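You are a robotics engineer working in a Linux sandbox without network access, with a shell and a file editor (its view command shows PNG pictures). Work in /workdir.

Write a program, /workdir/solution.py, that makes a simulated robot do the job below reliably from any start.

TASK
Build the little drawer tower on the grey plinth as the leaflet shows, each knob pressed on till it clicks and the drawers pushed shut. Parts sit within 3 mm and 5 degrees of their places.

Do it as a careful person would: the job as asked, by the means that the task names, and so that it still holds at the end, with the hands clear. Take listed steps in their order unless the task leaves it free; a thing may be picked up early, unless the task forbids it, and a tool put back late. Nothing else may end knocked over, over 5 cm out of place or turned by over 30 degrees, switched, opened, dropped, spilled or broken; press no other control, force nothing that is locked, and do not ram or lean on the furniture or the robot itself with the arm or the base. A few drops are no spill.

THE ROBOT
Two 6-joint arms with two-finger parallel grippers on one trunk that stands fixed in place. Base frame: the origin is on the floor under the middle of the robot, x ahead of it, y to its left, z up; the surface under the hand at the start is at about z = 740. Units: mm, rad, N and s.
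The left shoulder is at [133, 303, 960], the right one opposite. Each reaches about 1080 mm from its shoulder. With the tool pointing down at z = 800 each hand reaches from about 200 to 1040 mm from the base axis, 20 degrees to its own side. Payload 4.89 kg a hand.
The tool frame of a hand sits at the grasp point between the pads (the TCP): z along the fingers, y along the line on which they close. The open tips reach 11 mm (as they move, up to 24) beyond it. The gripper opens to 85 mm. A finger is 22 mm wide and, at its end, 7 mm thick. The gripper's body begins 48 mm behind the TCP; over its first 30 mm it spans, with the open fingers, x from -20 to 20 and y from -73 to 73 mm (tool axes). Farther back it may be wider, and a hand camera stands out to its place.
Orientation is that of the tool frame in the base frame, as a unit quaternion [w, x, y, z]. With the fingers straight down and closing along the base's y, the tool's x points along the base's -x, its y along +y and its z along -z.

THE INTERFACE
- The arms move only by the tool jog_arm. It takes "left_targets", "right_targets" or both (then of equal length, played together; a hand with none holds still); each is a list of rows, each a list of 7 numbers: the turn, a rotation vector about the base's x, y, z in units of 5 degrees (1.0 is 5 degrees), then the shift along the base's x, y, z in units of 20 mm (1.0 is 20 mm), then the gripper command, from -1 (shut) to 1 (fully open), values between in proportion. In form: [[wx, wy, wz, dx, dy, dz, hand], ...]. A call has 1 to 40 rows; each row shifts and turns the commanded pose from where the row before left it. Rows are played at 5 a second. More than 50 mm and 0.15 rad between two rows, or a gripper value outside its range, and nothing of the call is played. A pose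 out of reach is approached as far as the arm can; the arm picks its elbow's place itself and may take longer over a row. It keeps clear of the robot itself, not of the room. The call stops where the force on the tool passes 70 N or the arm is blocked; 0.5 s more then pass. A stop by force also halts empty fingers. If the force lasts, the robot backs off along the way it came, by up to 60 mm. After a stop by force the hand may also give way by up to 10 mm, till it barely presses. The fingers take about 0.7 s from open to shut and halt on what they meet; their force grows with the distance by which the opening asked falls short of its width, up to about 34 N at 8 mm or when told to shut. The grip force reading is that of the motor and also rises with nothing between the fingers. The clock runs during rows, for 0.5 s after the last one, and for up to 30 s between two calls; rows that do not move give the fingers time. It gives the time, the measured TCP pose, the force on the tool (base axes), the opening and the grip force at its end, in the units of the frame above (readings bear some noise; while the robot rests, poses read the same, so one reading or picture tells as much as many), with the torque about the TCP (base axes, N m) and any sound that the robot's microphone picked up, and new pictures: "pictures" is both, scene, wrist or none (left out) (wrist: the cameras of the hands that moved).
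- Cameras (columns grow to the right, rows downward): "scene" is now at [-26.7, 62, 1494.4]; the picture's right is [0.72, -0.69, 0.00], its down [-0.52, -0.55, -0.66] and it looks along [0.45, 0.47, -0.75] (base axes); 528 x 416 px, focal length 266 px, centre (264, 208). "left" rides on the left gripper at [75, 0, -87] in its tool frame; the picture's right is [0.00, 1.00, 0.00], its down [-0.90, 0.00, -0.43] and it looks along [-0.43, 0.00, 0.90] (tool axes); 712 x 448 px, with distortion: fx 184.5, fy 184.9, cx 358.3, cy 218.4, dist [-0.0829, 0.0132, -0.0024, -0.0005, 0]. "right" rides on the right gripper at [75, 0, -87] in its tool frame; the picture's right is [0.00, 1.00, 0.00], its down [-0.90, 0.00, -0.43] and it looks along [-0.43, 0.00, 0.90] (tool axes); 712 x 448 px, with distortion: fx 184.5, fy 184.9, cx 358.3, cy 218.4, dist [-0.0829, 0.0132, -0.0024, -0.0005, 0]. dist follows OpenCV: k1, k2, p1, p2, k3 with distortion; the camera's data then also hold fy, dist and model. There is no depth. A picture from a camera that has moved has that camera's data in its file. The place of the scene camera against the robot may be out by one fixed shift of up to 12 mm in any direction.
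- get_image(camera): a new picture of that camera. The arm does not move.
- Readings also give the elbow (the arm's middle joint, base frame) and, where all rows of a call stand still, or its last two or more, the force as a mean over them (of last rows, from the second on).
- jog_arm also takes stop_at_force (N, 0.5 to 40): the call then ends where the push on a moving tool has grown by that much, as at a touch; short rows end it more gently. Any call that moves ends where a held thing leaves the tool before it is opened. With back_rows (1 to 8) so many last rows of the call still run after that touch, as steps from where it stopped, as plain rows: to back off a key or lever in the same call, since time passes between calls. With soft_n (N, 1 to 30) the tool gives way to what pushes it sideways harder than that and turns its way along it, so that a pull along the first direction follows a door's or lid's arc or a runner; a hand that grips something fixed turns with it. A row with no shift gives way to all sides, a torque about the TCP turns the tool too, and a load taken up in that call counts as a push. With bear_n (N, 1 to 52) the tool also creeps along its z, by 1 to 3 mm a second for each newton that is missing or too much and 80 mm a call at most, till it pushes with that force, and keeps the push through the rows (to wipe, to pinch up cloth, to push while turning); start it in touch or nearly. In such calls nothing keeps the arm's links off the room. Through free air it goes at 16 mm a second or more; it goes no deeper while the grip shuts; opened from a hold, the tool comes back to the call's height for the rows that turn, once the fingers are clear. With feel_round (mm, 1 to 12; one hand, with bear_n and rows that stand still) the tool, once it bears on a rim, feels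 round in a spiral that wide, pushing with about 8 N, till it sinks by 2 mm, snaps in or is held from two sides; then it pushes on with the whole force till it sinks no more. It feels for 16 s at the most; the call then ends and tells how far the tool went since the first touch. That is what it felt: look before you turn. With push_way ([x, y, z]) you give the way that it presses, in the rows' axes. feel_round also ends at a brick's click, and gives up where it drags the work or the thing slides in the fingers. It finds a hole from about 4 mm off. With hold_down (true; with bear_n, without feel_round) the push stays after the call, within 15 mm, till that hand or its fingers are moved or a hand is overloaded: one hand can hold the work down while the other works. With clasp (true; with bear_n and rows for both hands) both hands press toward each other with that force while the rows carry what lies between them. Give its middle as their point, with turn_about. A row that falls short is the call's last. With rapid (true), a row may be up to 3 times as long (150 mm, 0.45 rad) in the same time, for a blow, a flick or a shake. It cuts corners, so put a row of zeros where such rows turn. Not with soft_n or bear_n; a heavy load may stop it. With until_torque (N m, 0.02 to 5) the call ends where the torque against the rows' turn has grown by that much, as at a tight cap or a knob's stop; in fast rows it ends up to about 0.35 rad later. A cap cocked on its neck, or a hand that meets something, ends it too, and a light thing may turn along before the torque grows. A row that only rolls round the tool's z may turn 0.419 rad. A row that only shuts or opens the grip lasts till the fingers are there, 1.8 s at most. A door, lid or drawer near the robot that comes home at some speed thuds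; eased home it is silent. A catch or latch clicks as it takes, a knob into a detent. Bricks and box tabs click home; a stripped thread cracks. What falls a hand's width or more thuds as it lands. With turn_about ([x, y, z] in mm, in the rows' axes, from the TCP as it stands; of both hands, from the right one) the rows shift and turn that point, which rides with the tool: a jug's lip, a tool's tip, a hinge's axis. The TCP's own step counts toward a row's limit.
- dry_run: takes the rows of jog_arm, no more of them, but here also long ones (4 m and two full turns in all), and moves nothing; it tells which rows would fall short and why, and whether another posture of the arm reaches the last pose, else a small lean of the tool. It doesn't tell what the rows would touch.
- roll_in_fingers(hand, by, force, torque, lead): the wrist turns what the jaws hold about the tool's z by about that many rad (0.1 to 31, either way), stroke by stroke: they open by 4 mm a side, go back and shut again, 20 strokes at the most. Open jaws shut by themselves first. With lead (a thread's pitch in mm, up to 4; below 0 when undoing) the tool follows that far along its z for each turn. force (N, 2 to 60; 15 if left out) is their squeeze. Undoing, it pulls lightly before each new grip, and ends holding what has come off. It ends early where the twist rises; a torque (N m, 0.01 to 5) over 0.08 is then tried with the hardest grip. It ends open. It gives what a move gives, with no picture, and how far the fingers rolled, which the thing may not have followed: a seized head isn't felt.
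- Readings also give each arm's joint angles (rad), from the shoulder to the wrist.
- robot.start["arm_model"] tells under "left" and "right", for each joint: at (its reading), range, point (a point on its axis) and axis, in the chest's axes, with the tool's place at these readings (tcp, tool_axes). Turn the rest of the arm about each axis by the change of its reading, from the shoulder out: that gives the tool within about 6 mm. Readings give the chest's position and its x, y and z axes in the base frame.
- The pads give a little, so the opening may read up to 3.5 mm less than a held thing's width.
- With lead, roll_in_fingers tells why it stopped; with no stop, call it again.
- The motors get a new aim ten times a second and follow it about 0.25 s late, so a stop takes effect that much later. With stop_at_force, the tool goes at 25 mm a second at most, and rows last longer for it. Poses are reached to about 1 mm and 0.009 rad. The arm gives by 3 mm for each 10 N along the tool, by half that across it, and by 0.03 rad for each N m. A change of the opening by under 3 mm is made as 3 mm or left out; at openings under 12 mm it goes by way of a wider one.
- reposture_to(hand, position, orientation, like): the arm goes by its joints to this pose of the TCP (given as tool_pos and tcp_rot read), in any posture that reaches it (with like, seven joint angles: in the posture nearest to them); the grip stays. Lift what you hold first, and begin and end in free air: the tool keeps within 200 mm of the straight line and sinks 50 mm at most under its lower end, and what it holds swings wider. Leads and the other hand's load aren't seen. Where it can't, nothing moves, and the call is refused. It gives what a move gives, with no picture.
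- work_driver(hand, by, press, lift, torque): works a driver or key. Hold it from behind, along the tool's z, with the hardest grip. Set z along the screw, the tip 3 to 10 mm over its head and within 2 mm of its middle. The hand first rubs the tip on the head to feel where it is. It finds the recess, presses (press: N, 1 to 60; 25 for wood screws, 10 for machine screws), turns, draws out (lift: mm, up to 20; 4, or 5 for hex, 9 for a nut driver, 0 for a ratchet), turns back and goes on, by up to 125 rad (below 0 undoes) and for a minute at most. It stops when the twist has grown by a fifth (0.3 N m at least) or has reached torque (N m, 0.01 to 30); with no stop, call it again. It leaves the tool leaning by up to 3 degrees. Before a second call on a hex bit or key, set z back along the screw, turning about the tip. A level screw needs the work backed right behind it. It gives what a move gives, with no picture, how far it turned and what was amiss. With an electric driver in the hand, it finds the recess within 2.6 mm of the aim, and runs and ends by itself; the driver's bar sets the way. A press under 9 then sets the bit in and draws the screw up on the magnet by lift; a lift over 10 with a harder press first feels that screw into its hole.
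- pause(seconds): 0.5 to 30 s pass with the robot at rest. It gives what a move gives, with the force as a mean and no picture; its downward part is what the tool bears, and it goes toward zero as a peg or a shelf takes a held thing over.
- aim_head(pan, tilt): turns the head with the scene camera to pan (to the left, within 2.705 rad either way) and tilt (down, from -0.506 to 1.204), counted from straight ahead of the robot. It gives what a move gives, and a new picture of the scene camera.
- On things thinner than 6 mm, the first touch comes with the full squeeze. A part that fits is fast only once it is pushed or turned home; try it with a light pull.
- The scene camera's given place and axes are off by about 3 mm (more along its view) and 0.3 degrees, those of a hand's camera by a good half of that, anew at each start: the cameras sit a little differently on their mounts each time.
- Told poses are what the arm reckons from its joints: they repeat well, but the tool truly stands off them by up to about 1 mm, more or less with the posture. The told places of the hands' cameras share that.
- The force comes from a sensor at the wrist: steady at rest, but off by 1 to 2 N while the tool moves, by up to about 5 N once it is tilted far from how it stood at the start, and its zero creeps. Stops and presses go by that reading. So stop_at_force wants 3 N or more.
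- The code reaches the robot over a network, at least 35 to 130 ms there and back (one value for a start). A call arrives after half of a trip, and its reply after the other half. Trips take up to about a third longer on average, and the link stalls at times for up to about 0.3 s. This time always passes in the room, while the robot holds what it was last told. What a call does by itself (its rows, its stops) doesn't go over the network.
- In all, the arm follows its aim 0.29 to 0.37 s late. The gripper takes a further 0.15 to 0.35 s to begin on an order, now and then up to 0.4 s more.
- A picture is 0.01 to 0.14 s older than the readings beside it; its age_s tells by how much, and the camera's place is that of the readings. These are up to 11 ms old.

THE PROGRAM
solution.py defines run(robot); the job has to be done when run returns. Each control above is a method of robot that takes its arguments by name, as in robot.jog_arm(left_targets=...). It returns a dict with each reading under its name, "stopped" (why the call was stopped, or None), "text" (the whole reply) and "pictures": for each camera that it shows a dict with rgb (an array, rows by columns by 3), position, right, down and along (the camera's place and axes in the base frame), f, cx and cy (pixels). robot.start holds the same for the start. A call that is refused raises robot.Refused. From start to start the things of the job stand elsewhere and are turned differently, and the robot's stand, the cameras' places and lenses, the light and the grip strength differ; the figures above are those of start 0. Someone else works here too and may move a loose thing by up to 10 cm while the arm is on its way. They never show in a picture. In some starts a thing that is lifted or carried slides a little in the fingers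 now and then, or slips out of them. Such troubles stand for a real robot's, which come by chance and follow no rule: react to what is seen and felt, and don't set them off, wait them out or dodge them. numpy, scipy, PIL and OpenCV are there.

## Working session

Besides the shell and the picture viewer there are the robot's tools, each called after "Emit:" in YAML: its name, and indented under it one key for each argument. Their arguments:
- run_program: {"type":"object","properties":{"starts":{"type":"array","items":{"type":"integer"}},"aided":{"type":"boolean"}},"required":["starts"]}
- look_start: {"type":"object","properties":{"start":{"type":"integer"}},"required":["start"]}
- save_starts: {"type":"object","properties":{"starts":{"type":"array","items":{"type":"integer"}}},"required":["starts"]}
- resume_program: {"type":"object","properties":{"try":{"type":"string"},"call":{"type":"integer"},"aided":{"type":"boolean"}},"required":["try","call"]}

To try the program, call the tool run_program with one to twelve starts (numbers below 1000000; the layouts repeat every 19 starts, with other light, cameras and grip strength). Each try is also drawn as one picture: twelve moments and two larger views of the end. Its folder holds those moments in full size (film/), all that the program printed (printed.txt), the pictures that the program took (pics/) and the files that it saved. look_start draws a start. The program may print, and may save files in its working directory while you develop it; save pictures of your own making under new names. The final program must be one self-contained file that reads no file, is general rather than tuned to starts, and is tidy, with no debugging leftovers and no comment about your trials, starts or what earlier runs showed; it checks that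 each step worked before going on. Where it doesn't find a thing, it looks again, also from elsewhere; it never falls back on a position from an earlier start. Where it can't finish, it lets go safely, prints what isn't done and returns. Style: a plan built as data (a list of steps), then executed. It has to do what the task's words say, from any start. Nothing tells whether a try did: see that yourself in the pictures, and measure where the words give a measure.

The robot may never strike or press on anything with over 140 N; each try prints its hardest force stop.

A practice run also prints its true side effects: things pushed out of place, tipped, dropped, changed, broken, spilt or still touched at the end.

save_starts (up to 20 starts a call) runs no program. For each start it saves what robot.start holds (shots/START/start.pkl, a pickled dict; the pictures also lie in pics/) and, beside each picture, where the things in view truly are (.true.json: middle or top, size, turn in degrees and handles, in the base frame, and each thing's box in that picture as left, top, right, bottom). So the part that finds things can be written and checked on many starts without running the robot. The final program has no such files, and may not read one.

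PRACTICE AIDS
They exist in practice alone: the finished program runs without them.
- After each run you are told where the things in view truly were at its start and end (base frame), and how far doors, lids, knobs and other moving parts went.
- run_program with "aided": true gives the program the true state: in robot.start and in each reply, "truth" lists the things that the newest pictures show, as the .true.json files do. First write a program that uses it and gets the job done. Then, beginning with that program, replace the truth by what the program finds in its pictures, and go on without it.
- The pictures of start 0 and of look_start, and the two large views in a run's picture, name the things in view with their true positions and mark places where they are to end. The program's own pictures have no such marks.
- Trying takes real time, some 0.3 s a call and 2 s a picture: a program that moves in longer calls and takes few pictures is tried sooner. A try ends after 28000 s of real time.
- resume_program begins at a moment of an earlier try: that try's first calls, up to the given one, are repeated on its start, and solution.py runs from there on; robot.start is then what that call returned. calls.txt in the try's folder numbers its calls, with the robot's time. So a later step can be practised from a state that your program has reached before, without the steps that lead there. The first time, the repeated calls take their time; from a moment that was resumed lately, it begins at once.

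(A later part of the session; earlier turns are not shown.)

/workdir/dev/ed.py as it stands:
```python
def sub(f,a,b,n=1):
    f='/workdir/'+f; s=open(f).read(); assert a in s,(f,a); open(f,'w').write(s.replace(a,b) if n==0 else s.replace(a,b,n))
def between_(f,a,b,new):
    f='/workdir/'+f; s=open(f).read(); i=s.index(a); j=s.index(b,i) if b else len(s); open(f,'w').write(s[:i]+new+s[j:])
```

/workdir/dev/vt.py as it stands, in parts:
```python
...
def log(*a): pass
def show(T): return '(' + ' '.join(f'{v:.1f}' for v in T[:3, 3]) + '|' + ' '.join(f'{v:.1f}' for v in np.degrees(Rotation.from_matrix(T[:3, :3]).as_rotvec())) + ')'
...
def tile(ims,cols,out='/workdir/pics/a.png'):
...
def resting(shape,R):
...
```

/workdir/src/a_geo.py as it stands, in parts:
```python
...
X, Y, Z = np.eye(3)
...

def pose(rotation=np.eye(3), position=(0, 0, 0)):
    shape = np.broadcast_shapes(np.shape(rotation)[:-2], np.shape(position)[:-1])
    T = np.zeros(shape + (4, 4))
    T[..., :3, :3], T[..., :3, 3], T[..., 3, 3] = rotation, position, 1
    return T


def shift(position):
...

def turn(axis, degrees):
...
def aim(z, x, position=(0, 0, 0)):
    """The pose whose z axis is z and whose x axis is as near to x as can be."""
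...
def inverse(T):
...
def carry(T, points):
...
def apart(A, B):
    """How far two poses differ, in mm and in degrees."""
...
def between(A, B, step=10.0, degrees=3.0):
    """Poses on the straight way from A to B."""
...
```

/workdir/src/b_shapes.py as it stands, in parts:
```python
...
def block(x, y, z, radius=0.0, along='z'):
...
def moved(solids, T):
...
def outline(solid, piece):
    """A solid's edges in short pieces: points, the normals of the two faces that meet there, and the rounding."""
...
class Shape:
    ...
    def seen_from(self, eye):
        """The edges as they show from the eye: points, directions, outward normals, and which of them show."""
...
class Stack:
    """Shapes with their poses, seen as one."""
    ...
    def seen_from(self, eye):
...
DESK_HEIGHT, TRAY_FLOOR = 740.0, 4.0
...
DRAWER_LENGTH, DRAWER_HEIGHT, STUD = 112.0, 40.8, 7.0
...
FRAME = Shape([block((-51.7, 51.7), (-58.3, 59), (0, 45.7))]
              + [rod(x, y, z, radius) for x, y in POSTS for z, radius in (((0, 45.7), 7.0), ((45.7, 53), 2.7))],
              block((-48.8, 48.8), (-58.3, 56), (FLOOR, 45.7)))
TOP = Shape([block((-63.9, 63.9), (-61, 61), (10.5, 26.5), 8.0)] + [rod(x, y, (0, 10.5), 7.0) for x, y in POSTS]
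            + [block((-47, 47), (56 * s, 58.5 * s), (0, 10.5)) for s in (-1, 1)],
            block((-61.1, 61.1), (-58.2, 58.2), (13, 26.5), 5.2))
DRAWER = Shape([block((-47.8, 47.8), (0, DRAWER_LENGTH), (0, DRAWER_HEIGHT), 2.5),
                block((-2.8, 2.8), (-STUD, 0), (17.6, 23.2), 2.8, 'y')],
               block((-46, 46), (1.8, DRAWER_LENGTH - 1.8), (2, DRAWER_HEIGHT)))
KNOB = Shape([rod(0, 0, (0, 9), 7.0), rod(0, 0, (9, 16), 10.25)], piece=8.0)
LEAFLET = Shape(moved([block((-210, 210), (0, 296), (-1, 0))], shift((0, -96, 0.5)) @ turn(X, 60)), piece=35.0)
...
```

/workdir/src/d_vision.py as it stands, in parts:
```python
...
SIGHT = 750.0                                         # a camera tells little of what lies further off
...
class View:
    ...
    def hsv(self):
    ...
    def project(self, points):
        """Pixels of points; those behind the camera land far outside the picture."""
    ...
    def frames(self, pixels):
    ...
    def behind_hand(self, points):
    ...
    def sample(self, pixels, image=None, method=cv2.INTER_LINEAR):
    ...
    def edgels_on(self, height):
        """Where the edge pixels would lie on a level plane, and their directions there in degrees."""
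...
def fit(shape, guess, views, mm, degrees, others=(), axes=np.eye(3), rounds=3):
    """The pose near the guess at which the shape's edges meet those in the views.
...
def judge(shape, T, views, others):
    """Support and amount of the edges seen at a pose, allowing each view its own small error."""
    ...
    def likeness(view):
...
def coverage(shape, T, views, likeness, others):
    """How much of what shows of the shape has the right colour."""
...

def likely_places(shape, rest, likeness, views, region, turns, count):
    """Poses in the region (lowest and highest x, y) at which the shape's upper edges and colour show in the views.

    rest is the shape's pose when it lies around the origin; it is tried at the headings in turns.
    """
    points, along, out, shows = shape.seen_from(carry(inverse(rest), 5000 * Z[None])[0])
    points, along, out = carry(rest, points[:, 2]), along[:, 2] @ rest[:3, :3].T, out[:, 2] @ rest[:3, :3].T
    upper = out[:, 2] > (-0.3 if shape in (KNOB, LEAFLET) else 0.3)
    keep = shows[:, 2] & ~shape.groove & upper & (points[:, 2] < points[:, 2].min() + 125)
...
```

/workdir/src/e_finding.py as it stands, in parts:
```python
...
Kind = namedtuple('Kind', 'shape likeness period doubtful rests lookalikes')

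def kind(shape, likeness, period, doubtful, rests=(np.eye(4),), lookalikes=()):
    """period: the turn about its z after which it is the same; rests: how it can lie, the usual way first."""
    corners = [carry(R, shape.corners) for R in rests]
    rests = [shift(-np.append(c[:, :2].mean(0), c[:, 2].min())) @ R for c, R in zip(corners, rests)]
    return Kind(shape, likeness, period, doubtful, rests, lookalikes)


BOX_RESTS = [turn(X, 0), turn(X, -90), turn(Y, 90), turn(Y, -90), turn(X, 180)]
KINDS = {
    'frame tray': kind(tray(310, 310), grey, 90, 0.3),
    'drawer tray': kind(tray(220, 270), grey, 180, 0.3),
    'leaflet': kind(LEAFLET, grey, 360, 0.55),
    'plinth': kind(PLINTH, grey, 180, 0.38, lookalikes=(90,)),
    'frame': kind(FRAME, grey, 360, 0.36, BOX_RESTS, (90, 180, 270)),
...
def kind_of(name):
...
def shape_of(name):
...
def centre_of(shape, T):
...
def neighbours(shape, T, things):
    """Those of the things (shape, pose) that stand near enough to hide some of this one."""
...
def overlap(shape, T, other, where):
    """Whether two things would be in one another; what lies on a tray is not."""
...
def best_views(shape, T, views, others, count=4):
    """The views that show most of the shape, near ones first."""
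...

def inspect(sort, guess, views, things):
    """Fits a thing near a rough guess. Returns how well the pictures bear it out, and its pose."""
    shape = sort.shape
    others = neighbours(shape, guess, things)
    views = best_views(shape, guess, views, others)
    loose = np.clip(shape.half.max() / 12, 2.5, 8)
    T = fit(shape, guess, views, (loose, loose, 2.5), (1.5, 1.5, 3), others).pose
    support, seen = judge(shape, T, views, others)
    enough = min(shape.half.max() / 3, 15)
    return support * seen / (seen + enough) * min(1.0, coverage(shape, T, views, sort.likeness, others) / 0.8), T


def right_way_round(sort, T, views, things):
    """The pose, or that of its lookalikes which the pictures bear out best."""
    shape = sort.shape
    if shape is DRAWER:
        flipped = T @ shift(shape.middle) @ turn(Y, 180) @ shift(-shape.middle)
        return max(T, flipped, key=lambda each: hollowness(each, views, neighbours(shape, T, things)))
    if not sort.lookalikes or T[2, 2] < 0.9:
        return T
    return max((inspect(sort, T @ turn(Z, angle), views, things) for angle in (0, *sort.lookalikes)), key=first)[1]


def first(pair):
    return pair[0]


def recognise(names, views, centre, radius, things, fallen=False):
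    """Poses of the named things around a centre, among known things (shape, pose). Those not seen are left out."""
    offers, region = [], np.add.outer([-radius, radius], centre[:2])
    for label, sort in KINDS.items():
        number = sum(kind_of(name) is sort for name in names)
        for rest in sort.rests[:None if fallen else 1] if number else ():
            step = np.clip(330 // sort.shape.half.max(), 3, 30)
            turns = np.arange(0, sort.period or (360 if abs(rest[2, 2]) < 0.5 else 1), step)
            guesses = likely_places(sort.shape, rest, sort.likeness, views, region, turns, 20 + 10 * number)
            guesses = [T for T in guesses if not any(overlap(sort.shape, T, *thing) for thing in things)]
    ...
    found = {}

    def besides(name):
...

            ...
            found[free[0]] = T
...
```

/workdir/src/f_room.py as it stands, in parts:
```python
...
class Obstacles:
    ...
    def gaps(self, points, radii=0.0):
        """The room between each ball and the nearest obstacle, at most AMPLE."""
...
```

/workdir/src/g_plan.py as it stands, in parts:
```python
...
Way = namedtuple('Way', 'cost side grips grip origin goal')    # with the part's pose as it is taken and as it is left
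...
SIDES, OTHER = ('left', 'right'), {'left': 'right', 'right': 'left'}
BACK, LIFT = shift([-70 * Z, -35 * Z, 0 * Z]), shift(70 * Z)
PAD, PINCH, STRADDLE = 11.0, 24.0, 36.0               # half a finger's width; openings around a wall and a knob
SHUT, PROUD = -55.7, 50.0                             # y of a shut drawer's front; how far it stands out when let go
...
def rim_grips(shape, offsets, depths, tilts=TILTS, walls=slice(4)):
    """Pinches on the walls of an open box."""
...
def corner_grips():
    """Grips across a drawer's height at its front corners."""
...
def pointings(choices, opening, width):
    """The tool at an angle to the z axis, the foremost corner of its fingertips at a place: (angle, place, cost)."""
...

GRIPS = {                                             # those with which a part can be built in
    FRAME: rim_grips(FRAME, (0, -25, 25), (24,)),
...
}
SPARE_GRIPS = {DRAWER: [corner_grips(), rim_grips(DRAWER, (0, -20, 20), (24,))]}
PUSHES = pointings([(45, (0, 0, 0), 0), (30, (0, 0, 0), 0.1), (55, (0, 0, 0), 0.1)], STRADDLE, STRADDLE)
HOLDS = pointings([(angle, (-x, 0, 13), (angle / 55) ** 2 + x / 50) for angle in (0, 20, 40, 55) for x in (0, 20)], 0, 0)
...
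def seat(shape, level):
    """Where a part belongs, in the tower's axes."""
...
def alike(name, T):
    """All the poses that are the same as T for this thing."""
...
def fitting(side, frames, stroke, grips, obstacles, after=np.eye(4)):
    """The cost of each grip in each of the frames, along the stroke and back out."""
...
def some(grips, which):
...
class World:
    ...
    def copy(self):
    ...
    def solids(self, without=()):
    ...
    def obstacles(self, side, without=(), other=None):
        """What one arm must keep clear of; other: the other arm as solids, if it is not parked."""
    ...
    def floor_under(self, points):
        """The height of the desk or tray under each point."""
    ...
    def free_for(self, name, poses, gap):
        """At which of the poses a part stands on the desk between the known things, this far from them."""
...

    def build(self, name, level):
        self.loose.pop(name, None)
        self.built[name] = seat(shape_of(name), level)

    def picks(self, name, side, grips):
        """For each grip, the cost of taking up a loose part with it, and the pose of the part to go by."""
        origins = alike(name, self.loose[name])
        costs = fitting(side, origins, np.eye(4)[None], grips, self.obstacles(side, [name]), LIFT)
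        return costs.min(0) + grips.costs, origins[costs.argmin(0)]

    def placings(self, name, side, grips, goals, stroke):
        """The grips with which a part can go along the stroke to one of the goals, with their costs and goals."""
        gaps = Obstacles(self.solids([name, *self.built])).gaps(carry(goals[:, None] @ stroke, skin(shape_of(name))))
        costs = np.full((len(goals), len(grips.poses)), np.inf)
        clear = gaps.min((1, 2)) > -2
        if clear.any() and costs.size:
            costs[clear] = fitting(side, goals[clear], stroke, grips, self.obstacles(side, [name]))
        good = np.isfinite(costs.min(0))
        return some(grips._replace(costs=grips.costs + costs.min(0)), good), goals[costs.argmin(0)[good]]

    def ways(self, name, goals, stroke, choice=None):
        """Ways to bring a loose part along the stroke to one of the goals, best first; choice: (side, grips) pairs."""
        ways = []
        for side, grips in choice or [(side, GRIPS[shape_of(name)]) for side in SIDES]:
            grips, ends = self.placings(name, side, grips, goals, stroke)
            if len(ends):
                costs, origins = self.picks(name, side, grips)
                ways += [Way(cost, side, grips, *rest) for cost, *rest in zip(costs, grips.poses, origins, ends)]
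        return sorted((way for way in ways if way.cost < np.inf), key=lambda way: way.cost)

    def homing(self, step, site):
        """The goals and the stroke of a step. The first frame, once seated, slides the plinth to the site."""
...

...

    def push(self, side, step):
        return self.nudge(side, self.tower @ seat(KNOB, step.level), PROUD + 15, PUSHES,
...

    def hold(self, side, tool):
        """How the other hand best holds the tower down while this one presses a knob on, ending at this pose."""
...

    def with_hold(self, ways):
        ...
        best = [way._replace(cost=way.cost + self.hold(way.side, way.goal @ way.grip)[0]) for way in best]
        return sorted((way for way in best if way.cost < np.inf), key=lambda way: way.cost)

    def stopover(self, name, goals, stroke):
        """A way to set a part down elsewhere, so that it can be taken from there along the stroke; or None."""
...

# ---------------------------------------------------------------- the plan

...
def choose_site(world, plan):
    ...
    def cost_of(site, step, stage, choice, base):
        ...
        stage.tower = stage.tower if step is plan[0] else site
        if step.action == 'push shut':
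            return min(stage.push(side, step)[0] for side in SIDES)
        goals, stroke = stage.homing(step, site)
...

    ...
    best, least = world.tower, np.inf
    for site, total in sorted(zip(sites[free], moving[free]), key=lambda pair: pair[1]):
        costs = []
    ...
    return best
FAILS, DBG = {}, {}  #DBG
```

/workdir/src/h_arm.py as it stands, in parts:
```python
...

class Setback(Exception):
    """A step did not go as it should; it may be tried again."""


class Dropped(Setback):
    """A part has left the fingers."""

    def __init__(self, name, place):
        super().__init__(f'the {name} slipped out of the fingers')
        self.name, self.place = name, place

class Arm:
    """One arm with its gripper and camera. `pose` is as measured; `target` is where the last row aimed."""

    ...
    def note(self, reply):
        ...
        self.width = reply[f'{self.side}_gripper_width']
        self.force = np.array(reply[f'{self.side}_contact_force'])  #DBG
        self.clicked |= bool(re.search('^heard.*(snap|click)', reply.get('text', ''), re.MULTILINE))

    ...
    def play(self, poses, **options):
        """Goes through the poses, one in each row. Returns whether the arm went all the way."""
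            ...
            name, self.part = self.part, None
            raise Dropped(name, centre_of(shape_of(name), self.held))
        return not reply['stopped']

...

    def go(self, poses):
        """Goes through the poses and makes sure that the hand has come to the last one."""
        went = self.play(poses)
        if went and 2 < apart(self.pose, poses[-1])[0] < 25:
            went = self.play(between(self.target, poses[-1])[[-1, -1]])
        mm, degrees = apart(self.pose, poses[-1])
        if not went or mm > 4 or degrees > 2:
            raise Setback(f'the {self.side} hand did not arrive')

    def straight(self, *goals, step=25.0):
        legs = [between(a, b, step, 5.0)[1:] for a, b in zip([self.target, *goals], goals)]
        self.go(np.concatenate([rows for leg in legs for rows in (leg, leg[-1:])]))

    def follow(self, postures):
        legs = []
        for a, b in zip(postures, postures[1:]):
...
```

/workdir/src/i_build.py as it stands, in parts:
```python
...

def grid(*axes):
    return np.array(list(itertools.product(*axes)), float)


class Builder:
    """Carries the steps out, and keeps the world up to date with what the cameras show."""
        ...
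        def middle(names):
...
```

View /workdir/pics/a.png

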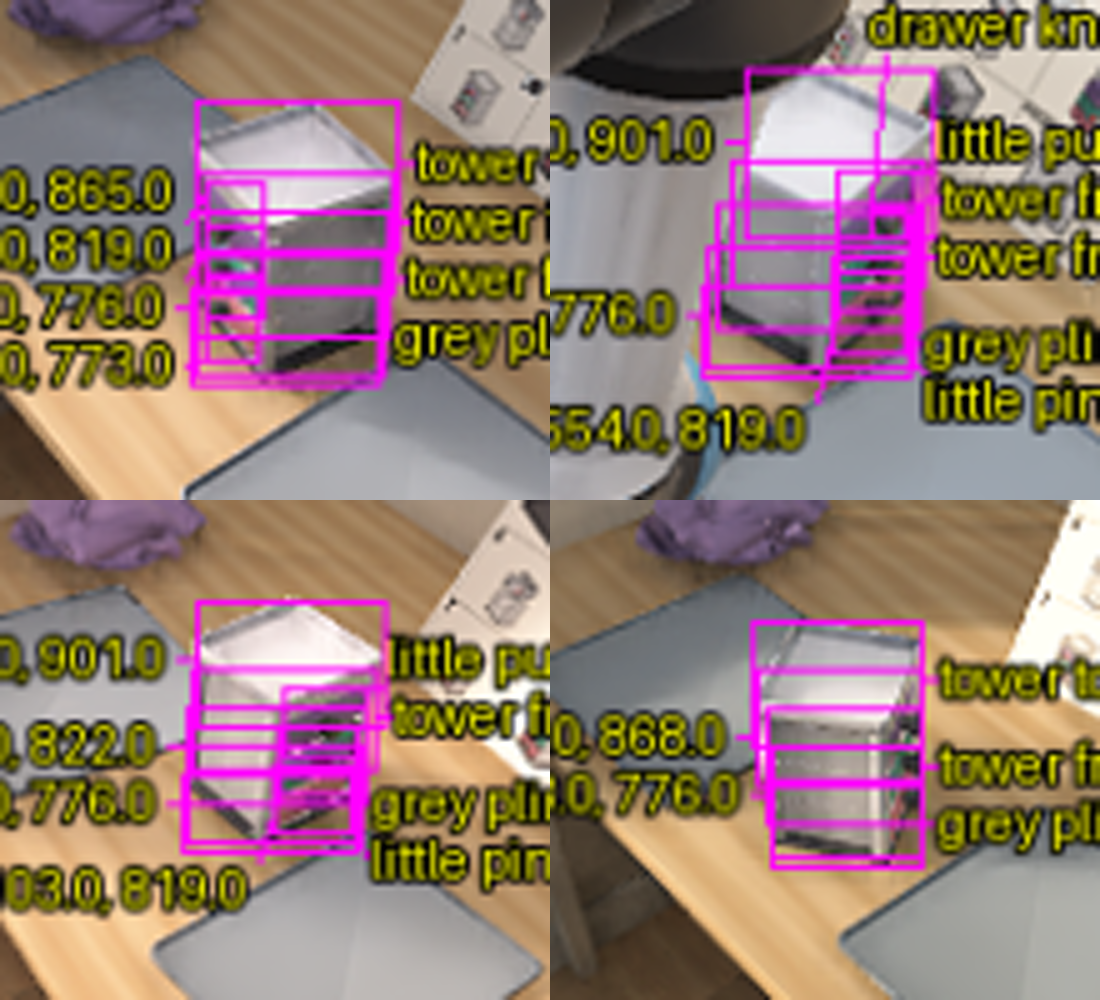

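```bash
cd /workdir/dev; python - <<'EOF'
from ed import *
# ---------- vision
between_('src/d_vision.py','def likely_places',None,'''def landmarks(shape, rest):
    """Points on the edges that show from above, their directions (NaN if steep), and points within the outline."""
    points, along, out, shows = shape.seen_from(carry(inverse(rest), 5000 * Z[None])[0])
    points, along, out = carry(rest, points[:, 2]), along[:, 2] @ rest[:3, :3].T, out[:, 2] @ rest[:3, :3].T
    keep = shows[:, 2] & ~shape.groove & (out[:, 2] > (-0.3 if shape in (KNOB, LEAFLET) else 0.3))
    if shape is LEAFLET:
        keep &= points[:, 2] < 125
    points, along = points[keep], along[keep]
    angles = np.where(np.abs(along[:, 2]) > 0.45, np.nan, np.degrees(np.arctan2(along[:, 1], along[:, 0])))
    return points, angles, 0.7 * points[::3] + 0.3 * (points.max(0) + points.min(0)) / 2


def likely_places(shape, lies, likeness, views, centre, radius, count):
    """Poses around a centre at which the shape's upper edges and colour show in the views, best first.

    lies: pairs of a pose in which the shape may rest around the origin, and the headings at which to try it.
    """
    cell = float(np.clip(shape.half.max() / 18, 1.5, 5))
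    border, size = int(np.linalg.norm(shape.half + np.abs(shape.middle) * (1, 1, 0)) / cell) + 4, int(2 * radius / cell)
    corner = centre[:2] - radius - border * cell
    spots = corner + cell * np.moveaxis(np.indices((size + 2 * border,) * 2), 0, -1)

    @functools.cache
    def evidence(level):
        """On a level plane: twelve maps of edges by direction, one of any edges, and one of the colour."""
        height = DESK_HEIGHT + TRAY_FLOOR / 2 + cell * level
        votes, watchers = np.zeros((14,) + spots.shape[:2], np.float32), np.float32(0.3)
        plane = np.dstack([spots, np.full(spots.shape[:2], height)])
        for view in views:
            pixels, distance = view.project(plane), np.linalg.norm(plane - view.eye, axis=-1)
            free = cv2.resize(np.float32(~view.behind_hand(plane[::4, ::4])), distance.shape[::-1])
            weight = view.frames(pixels) * (distance < SIGHT) * free * np.float32(np.minimum(300 / distance, 1) ** 2)
            edgels, directions = view.edgels_on(height)
            index = np.round((edgels - corner) / cell).astype(int)
            within = np.all((index >= 0) & (index < len(spots)), 1)
            marks = np.zeros((13,) + spots.shape[:2], np.float32)
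            for nudge in (-8, 8):
                marks[np.round((directions[within] + nudge) / 15).astype(int) % 12, *index[within].T] = 1
            marks[12] = marks.max(0)
            for layer, mark in zip(votes, marks):
                layer += weight * (0.3 * mark + 0.7 * cv2.dilate(mark, np.ones((3, 3), np.uint8)))
            votes[13] += weight * view.sample(pixels, likeness(view))
            watchers = watchers + weight
        return np.uint8(255 * votes / watchers)

    def gather(points, layers, yaw):
        total = np.zeros((size, size), np.float32)
        for (i, j, k), layer in zip(np.round(carry(turn(Z, yaw), points) / cell).astype(int), layers):
            total += evidence(k)[int(layer), border + i:border + i + size, border + j:border + j + size]
        return total / 255 / len(points)

    places, near = [], int(max(5, 0.3 * shape.half.max() / cell))
    for rest, turns in lies:
        points, angles, inner = landmarks(shape, rest)
        scores = np.array([gather(points, np.nan_to_num(np.round((angles + yaw) / 15) % 12, nan=12), yaw)
                           * (0.2 + gather(inner, [13] * len(inner), yaw)) for yaw in turns])
        for _ in range(count // len(lies) + 2):
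            k, i, j = np.unravel_index(scores.argmax(), scores.shape)
            place = shift([*spots[i + border, j + border], DESK_HEIGHT + TRAY_FLOOR / 2])
            places.append((scores[k, i, j], place @ turn(Z, turns[k]) @ rest))
            similar = np.abs((turns - turns[k] + 180) % 360 - 180) < 25
            scores[similar, max(i - near, 0):i + near + 1, max(j - near, 0):j + near + 1] = 0
    return [T for score, T in sorted(places, key=first, reverse=True) if score > 0]
''')
sub('src/a_geo.py','''def pose(''','''def first(pair):
    return pair[0]


def grid(*axes):
    return np.array(list(itertools.product(*axes)), float)


def pose(''')
sub('src/e_finding.py','''def first(pair):
    return pair[0]


''','')
sub('src/i_build.py','''def grid(*axes):
    return np.array(list(itertools.product(*axes)), float)


''','')
between_('src/e_finding.py','def kind(','BOX_RESTS = ','''def resting(shape, R):
    """The shape turned like this and set on the origin."""
    corners = carry(R, np.vstack([carry(s.pose, grid(*np.outer(s.half, (-1, 1)))) for s in shape.solids]))
    return shift(-np.append(carry(R, shape.middle[None])[0, :2], corners[:, 2].min())) @ R


def kind(shape, likeness, period, doubtful, rests=(np.eye(4),), lookalikes=()):
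    """period: the turn about its z after which it is the same; rests: how it can lie, the usual way first."""
    return Kind(shape, likeness, period, doubtful, [resting(shape, R) for R in rests], lookalikes)


''')
between_('src/e_finding.py','def inspect','def right_way_round','''def inspect(sort, guess, views, things, lean=1.5):
    """Fits a thing near a rough guess that may lean by so many degrees. Returns a score up to 1, and the pose."""
    shape = sort.shape
    others = neighbours(shape, guess, things)
    views = best_views(shape, guess, views, others)
    loose = np.clip(shape.half.max() / 12, 2.5, 8)
    rise = max(2.5, shape.half.max() * math.radians(lean))
    T = fit(shape, guess, views, (loose, loose, rise), (lean, lean, max(lean, 3)), others, rounds=3 + (lean > 2)).pose
    support, seen = judge(shape, T, views, others)
    enough = min(shape.half.max() / 3, 15)
    return support * seen / (seen + enough) * min(1.0, coverage(shape, T, views, sort.likeness, others) / 0.8), T


''')
between_('src/e_finding.py','def recognise',None,'''def lies_of(sort, mess):
    """How a thing may lie, with the headings to try: as usual (mess 0), on any side (1), or leaning as well (2)."""
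    rests = sort.rests[:None if mess else 1]
    if mess > 1 and sort.shape is not KNOB:
        rests = rests + [resting(sort.shape, turn(axis, angle) @ R)
                         for R in rests for axis in (X, Y) for angle in (-32, -15, 15, 32)]
    step = np.clip(330 // sort.shape.half.max(), 3, 30)
    return [(R, np.arange(0, sort.period or 1 if abs(R[2, 2]) > 0.999 else 360, step)) for R in rests]


def recognise(names, views, centre, radius, things, mess=0, hints=()):
    """Poses of the named things around a centre, among known things (shape, pose). Those not seen are left out.

    hints are pairs of a name and a pose that is worth trying for it.
    """
    offers = []
    for sort in KINDS.values():
        number = sum(kind_of(name) is sort for name in names)
        if number:
            count = 6 + 6 * number + 10 * mess
            guesses = likely_places(sort.shape, lies_of(sort, mess), sort.likeness, views, centre, radius, 2 * count)
            guesses = [T for T in guesses if not any(overlap(sort.shape, T, *thing) for thing in things)][:count]
            guesses += [T for name, T in hints if kind_of(name) is sort]
            tried = sorted((inspect(sort, T, views, things) for T in guesses), key=first, reverse=True)
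            if mess:
                tried += [inspect(sort, T, views, things, 7) for _, T in tried[:4 * mess + 2 * number]]
            offers += [(score, T, sort) for score, T in tried]
    found = {}

    def besides(name):
        return things + [(shape_of(other), T) for other, T in found.items() if other != name]

    for score, T, sort in sorted(offers, key=first, reverse=True):
        free = [name for name in names if kind_of(name) is sort and name not in found]
        if free and score > sort.doubtful and not any(overlap(sort.shape, T, *thing) for thing in besides(None)):
            found[free[0]] = T
            log('   found', free[0], round(score, 2), centre_of(sort.shape, T).round(), T[2, :3].round(2))  #DBG
    return {name: right_way_round(kind_of(name), T, views, besides(name)) for name, T in found.items()}


def find_tower(shape, guess, views, things):
    """The pose of what has been built, at the guess or up to a hand's width from it; None if it does not show."""
    sort = Kind(shape, lambda view: np.ones_like(view.hsv[..., 0]), 360, 0.25, [np.eye(4)], (90, 180, 270))
    score, T = inspect(sort, guess, views, things)
    guesses = likely_places(shape, lies_of(sort, 0), sort.likeness, views, guess[:3, 3], 130, 6)
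    better, elsewhere = max((inspect(sort, each, views, things) for each in guesses), key=first, default=(0, T))
    log('   find tower', round(score, 2), round(better, 2), show(inverse(guess) @ T), show(inverse(guess) @ elsewhere))  #DBG
    if better > score + 0.04:
        score, T = better, right_way_round(sort, elsewhere, views, things)
    return T if score > sort.doubtful else None
''')

# ---------- planning
sub('src/g_plan.py','''SPARE_GRIPS = {DRAWER: [corner_grips(), rim_grips(DRAWER, (0, -20, 20), (24,))]}
''','''SPARE_GRIPS = {                                       # others, with which it can be moved or turned over
    DRAWER: [corner_grips(), rim_grips(DRAWER, (0, -20, 20), (24,)),
             placed(pointings([(45, (-1.5, 0, 1.2), 2)], PINCH, 5.6), aim(-Y, np.array([Z, -Z]), (0, 0, 20.4)))],
    KNOB: [placed(GRIPS[KNOB], shift([16.5 * Z]) @ turn(X, 180))],
}
''')
sub('src/g_plan.py','''GRIPS = {   ''','''def placed(grips, frames):
    """The same grips in each of the frames."""
    poses = (frames[:, None] @ grips.poses).reshape(-1, 4, 4)
    return grips._replace(poses=poses, costs=np.tile(grips.costs, len(frames)))


GRIPS = {   ''')
between_('src/g_plan.py','    def build(self','    def picks','''    def build(self, name, level):
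        self.loose.pop(name, None)
        self.built[name] = seat(shape_of(name), level)

    def adopt(self, step):
        """Counts a loose part as built in if it is found in its place, a drawer if it lies well inside its bay."""
        name, shape = step.part, shape_of(step.part)
        goals, now = alike(name, seat(shape, step.level)), inverse(self.tower) @ self.loose[name]
        mm, degrees = apart(goals, now)
        if shape is DRAWER:
            mm = np.linalg.norm(carry(inverse(goals) @ now, DRAWER_LENGTH * Y[None])[:, 0] * (1, 0.06, 1), axis=1)
        near = {FRAME: (2.5 * (step.level > 0), 2.5), TOP: (2.5, 2.5), DRAWER: (5.5, 12), KNOB: (5, 25)}[shape]
        if np.any((mm < near[0]) & (degrees < near[1])):
            self.build(name, step.level)
            self.built[name][1, 3] = now[1, 3] if shape is DRAWER else self.built[name][1, 3]
        return name in self.built

    def stack(self, without=()):
        return Stack([(shape_of(name), T) for name, T in self.built.items() if name not in without])

''')
between_('src/g_plan.py','    def ways(self','    def homing','''    def ways(self, name, goals, stroke, choice=None):
        """Ways to bring a part along the stroke to one of the goals, best first; choice: (side, grips) pairs."""
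        ways = []
        for side, grips in choice or [(side, GRIPS[shape_of(name)]) for side in SIDES]:
            grips, ends = self.placings(name, side, grips, goals, stroke)
            if len(ends):
                costs, origins = self.picks(name, side, grips) if name in self.loose else (grips.costs, ends)
                ways += [Way(cost, side, grips, *rest) for cost, *rest in zip(costs, grips.poses, origins, ends)]
        return sorted((way for way in ways if way.cost < np.inf), key=first)

''')
between_('src/g_plan.py','    def push(self','    def hold(self','''    def standing_out(self, name):
        """How far from its bay a hand has to begin in order to push a drawer."""
        return max(SHUT - self.built[name][1, 3], PROUD) + 15

    def push(self, side, step):
        return self.nudge(side, self.tower @ seat(KNOB, step.level), self.standing_out(step.part), PUSHES,
                          [step.part, *(name for name in self.built if shape_of(name) is KNOB)])

''')
between_('src/g_plan.py','    def stopover(self','# ---------------------------------------------------------------- the plan','''    def free_places(self, name, rest, near):
        """Poses around a place at which a part can rest, out of the lane in front of the tower."""
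        spots = near * (1, 1, 0) + grid(range(-480, 481, 40), range(-480, 481, 40), [0])
        spots[:, 2] = self.floor_under(spots)
        spots = spots[Obstacles(self.solids([name])).gaps(spots + 25 * Z) > 15]
        poses = (shift(spots)[:, None] @ turn(Z, np.arange(0, 360, 20.0)) @ rest).reshape(-1, 4, 4)
        crowded = self.copy()
        crowded.bounds = self.bounds + moved([block((-110, 110), (-330, 0), (0, 200))], self.tower)
        return poses[crowded.free_for(name, poses, 25.0 if shape_of(name) is KNOB else 12.0)]

    def stopover(self, name, near, onward=None, choice=None):
        """A way to set a part down in a free place, from where one of the onward (side, grips) can take it; or None."""
        sort = kind_of(name)
        if not choice:
            kinds = [GRIPS[sort.shape], *SPARE_GRIPS.get(sort.shape, [])]
            choice = [(side, some(grips, np.isfinite(self.picks(name, side, grips)[0])))
                      for grips in kinds for side in SIDES]
        for rest in sort.rests:
            usable = [(side, some(grips, (rest @ grips.poses)[:, 2, 2] < -0.2)) for side, grips in choice]
            if not any(len(grips.poses) for _, grips in usable):
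                continue
            poses = self.free_places(name, rest, near)
            costs = np.full(len(poses), np.inf if onward else 0.0)
            for side, grips in onward or ():
                grips = some(grips, (rest @ grips.poses)[:, 2, 2] < -0.2)
                grips = some(grips, np.argsort(grips.costs)[:6])
                if len(grips.poses) and len(poses):
                    picks = fitting(side, poses, np.eye(4)[None], grips, self.obstacles(side, [name]), LIFT)
                    costs = np.minimum(costs, (picks + grips.costs).min(1))
            costs += np.linalg.norm(poses[:, :3, 3] - near, axis=1) / 400
            ways = []
            for k in np.argsort(costs)[:min(np.isfinite(costs).sum(), 300)]:
                stroke = inverse(poses[k]) @ shift([40 * Z, 0 * Z]) @ poses[k]
                found = self.ways(name, alike(name, poses[k]), stroke, usable)
                ways += [way._replace(cost=way.cost + costs[k]) for way in found[:1]]
                if len(ways) == 10:
                    break
            if ways:
                return min(ways, key=first)
        return None


''')
sub('src/g_plan.py',"return sorted((way for way in best if way.cost < np.inf), key=lambda way: way.cost)","return sorted((way for way in best if way.cost < np.inf), key=first)")
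sub('src/g_plan.py',"key=lambda pair: pair[1])","key=lambda pair: pair[1])")
sub('src/g_plan.py',"FAILS, DBG = {}, {}  #DBG","DBG = {}  #DBG")
sub('src/g_plan.py',"        if step.action == 'push shut':\n            return min(stage.push","        if step.action == 'push shut':\n            return min(stage.push")

# ---------- the arm
between_('src/h_arm.py','class Setback','class Arm','''class Setback(Exception):
    """A step did not go as it should. If things may have moved, it tells where (a pose) and which part is astray."""

    def __init__(self, message, where=None, part=None):
        super().__init__(message)
        self.where, self.part = where, part


''')
sub('src/h_arm.py',"_contact_force'])  #DBG","_contact_force'])")
sub('src/h_arm.py',"            raise Dropped(name, centre_of(shape_of(name), self.held))","            raise Setback(f'the {name} slipped out of the fingers', self.held, name)")
between_('src/h_arm.py','    def go(self','    def straight','''    def go(self, poses):
        """Goes through the poses and makes sure that the hand has come to the last one, without touching anything."""
        way = np.concatenate([self.target[None], poses])
        went = self.play(poses)
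        if went and np.linalg.norm(self.force) > 10:
            where = self.pose
            self.play(between(self.target, way[max(np.flatnonzero(apart(way, where)[0] > 30), default=0)])[1:])
            raise Setback(f'the {self.side} hand met something', where)
        if went and 2 < apart(self.pose, poses[-1])[0] < 25:
            went = self.play(between(self.target, poses[-1])[[-1, -1]])
        mm, degrees = apart(self.pose, poses[-1])
        if not went or mm > 4 or degrees > 2:
            raise Setback(f'the {self.side} hand did not arrive', None if went else self.pose)

''')
EOF
```

```text
(no output)
```

```bash
cd /workdir && ls -la src dev && wc -l src/*.py && cat src/a_*.py
```

```text
dev:
total 156
drwxr-xr-x 3 agent agent 4096 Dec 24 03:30 .
drwxr-xr-x 9 agent agent 4096 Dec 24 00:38 ..
-rw-r--r-- 1 agent agent 2314 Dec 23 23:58 an.py
-rw-r--r-- 1 agent agent 1609 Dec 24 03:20 an2.py
-rw-r--r-- 1 agent agent 1020 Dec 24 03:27 an3.py
-rw-r--r-- 1 agent agent 4467 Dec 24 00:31 base.py
-rw-r--r-- 1 agent agent 2406 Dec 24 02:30 dbg.py
-rw-r--r-- 1 agent agent 2843 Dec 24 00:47 dims.py
-rw-r--r-- 1 agent agent  876 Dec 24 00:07 e1.py
-rw-r--r-- 1 agent agent 1739 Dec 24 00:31 e2.py
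-rw-r--r-- 1 agent agent  290 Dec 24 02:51 ed.py
-rw-r--r-- 1 agent agent  804 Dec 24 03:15 hook1.py
-rw-r--r-- 1 agent agent 1757 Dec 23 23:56 kin.py
-rw-r--r-- 1 agent agent 1617 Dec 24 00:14 maps.py
-rw-r--r-- 1 agent agent 1265 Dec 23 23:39 meas.py
-rw-r--r-- 1 agent agent  336 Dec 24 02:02 mk.py
-rw-r--r-- 1 agent agent  226 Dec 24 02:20 mkx.py
-rw-r--r-- 1 agent agent  807 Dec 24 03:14 replay.py
-rw-r--r-- 1 agent agent  193 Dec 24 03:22 rp.py
-rw-r--r-- 1 agent agent  504 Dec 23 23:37 sheet.py
drwxr-xr-x 2 agent agent 4096 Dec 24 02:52 src_bak_020
-rw-r--r-- 1 agent agent  837 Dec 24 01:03 t0.py
-rw-r--r-- 1 agent agent  679 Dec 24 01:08 t1.py
-rw-r--r-- 1 agent agent 1303 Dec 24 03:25 t10.py
-rw-r--r-- 1 agent agent  647 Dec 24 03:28 t11.py
-rw-r--r-- 1 agent agent 1158 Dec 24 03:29 t12.py
-rw-r--r-- 1 agent agent 1010 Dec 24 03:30 t13.py
-rw-r--r-- 1 agent agent 1031 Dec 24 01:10 t2.py
-rw-r--r-- 1 agent agent 1232 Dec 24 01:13 t3.py
-rw-r--r-- 1 agent agent  477 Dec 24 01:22 t4.py
-rw-r--r-- 1 agent agent  977 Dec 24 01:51 t5.py
-rw-r--r-- 1 agent agent  711 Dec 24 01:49 t6.py
-rw-r--r-- 1 agent agent 1395 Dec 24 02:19 t7.py
-rw-r--r-- 1 agent agent  956 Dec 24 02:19 t8.py
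-rw-r--r-- 1 agent agent  950 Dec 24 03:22 t9.py
-rw-r--r-- 1 agent agent 5529 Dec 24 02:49 vt.py
-rw-r--r-- 1 agent agent  612 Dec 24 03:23 x1.py

src:
total 116
drwxr-xr-x 2 agent agent  4096 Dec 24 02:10 .
drwxr-xr-x 9 agent agent  4096 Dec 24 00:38 ..
-rw-r--r-- 1 agent agent  2773 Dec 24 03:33 a_geo.py
-rw-r--r-- 1 agent agent  8712 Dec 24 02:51 b_shapes.py
-rw-r--r-- 1 agent agent  3843 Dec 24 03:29 c_robot.py
-rw-r--r-- 1 agent agent 14812 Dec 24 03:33 d_vision.py
-rw-r--r-- 1 agent agent  7930 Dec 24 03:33 e_finding.py
-rw-r--r-- 1 agent agent  7922 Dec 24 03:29 f_room.py
-rw-r--r-- 1 agent agent 21055 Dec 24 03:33 g_plan.py
-rw-r--r-- 1 agent agent  7408 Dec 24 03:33 h_arm.py
-rw-r--r-- 1 agent agent 20965 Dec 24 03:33 i_build.py
   93 src/a_geo.py
  169 src/b_shapes.py
   72 src/c_robot.py
  260 src/d_vision.py
  156 src/e_finding.py
  157 src/f_room.py
  379 src/g_plan.py
  140 src/h_arm.py
  397 src/i_build.py
 1823 total
"""Builds the little drawer tower on the grey plinth as the leaflet shows.

The parts are found by matching their edges in the hand cameras' pictures. Arms, grasps and paths are chosen by a
small planner. The job itself is the list PLAN; each step is checked and, if need be, done again.
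Lengths are in mm; poses are 4 x 4 matrices in the robot's base frame unless a name says otherwise.
"""
import functools
import itertools
import math
import re
from collections import namedtuple

import cv2
import numpy as np
from scipy.sparse.csgraph import dijkstra
from scipy.spatial import Delaunay
from scipy.spatial.transform import Rotation

# ---------------------------------------------------------------- poses

X, Y, Z = np.eye(3)


def unit(v):
    return v / np.maximum(np.linalg.norm(v, axis=-1, keepdims=True), 1e-9)


def first(pair):
    return pair[0]


def grid(*axes):
    return np.array(list(itertools.product(*axes)), float)


def pose(rotation=np.eye(3), position=(0, 0, 0)):
    shape = np.broadcast_shapes(np.shape(rotation)[:-2], np.shape(position)[:-1])
    T = np.zeros(shape + (4, 4))
    T[..., :3, :3], T[..., :3, 3], T[..., 3, 3] = rotation, position, 1
    return T


def shift(position):
    return pose(position=position)


def turn(axis, degrees):
    return pose(Rotation.from_rotvec(np.multiply.outer(np.radians(degrees), axis)).as_matrix())


def aim(z, x, position=(0, 0, 0)):
    """The pose whose z axis is z and whose x axis is as near to x as can be."""
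    z = unit(np.asarray(z, float))
    x = unit(x - z * np.sum(x * z, -1, keepdims=True))
    return pose(np.stack([x, np.cross(z, x), z], -1), position)


def inverse(T):
    R = np.swapaxes(T[..., :3, :3], -1, -2)
    return pose(R, -np.einsum('...ij,...j->...i', R, T[..., :3, 3]))


def carry(T, points):
    return points @ np.swapaxes(T[..., :3, :3], -1, -2) + T[..., None, :3, 3]


def twist(A, B):
    """The turn (a rotation vector) and the shift that take A to B."""
    R = B[..., :3, :3] @ np.swapaxes(A[..., :3, :3], -1, -2)
    return Rotation.from_matrix(R).as_rotvec(), B[..., :3, 3] - A[..., :3, 3]


def apart(A, B):
    """How far two poses differ, in mm and in degrees."""
    w, d = twist(A, B)
    return np.linalg.norm(d, axis=-1), np.degrees(np.linalg.norm(w, axis=-1))


def between(A, B, step=10.0, degrees=3.0):
    """Poses on the straight way from A to B."""
    (w, d), (length, angle) = twist(A, B), apart(A, B)
    s = np.linspace(0, 1, 2 + int(max(length / step, angle / degrees)))[:, None]
    return pose(Rotation.from_rotvec(s * w).as_matrix() @ A[:3, :3], A[:3, 3] + s * d)


def heading(degrees):
    a = np.radians(degrees)
    return np.stack([np.cos(a), np.sin(a), 0 * a], -1)


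def bearing(v):
    return math.degrees(math.atan2(v[1], v[0]))
```

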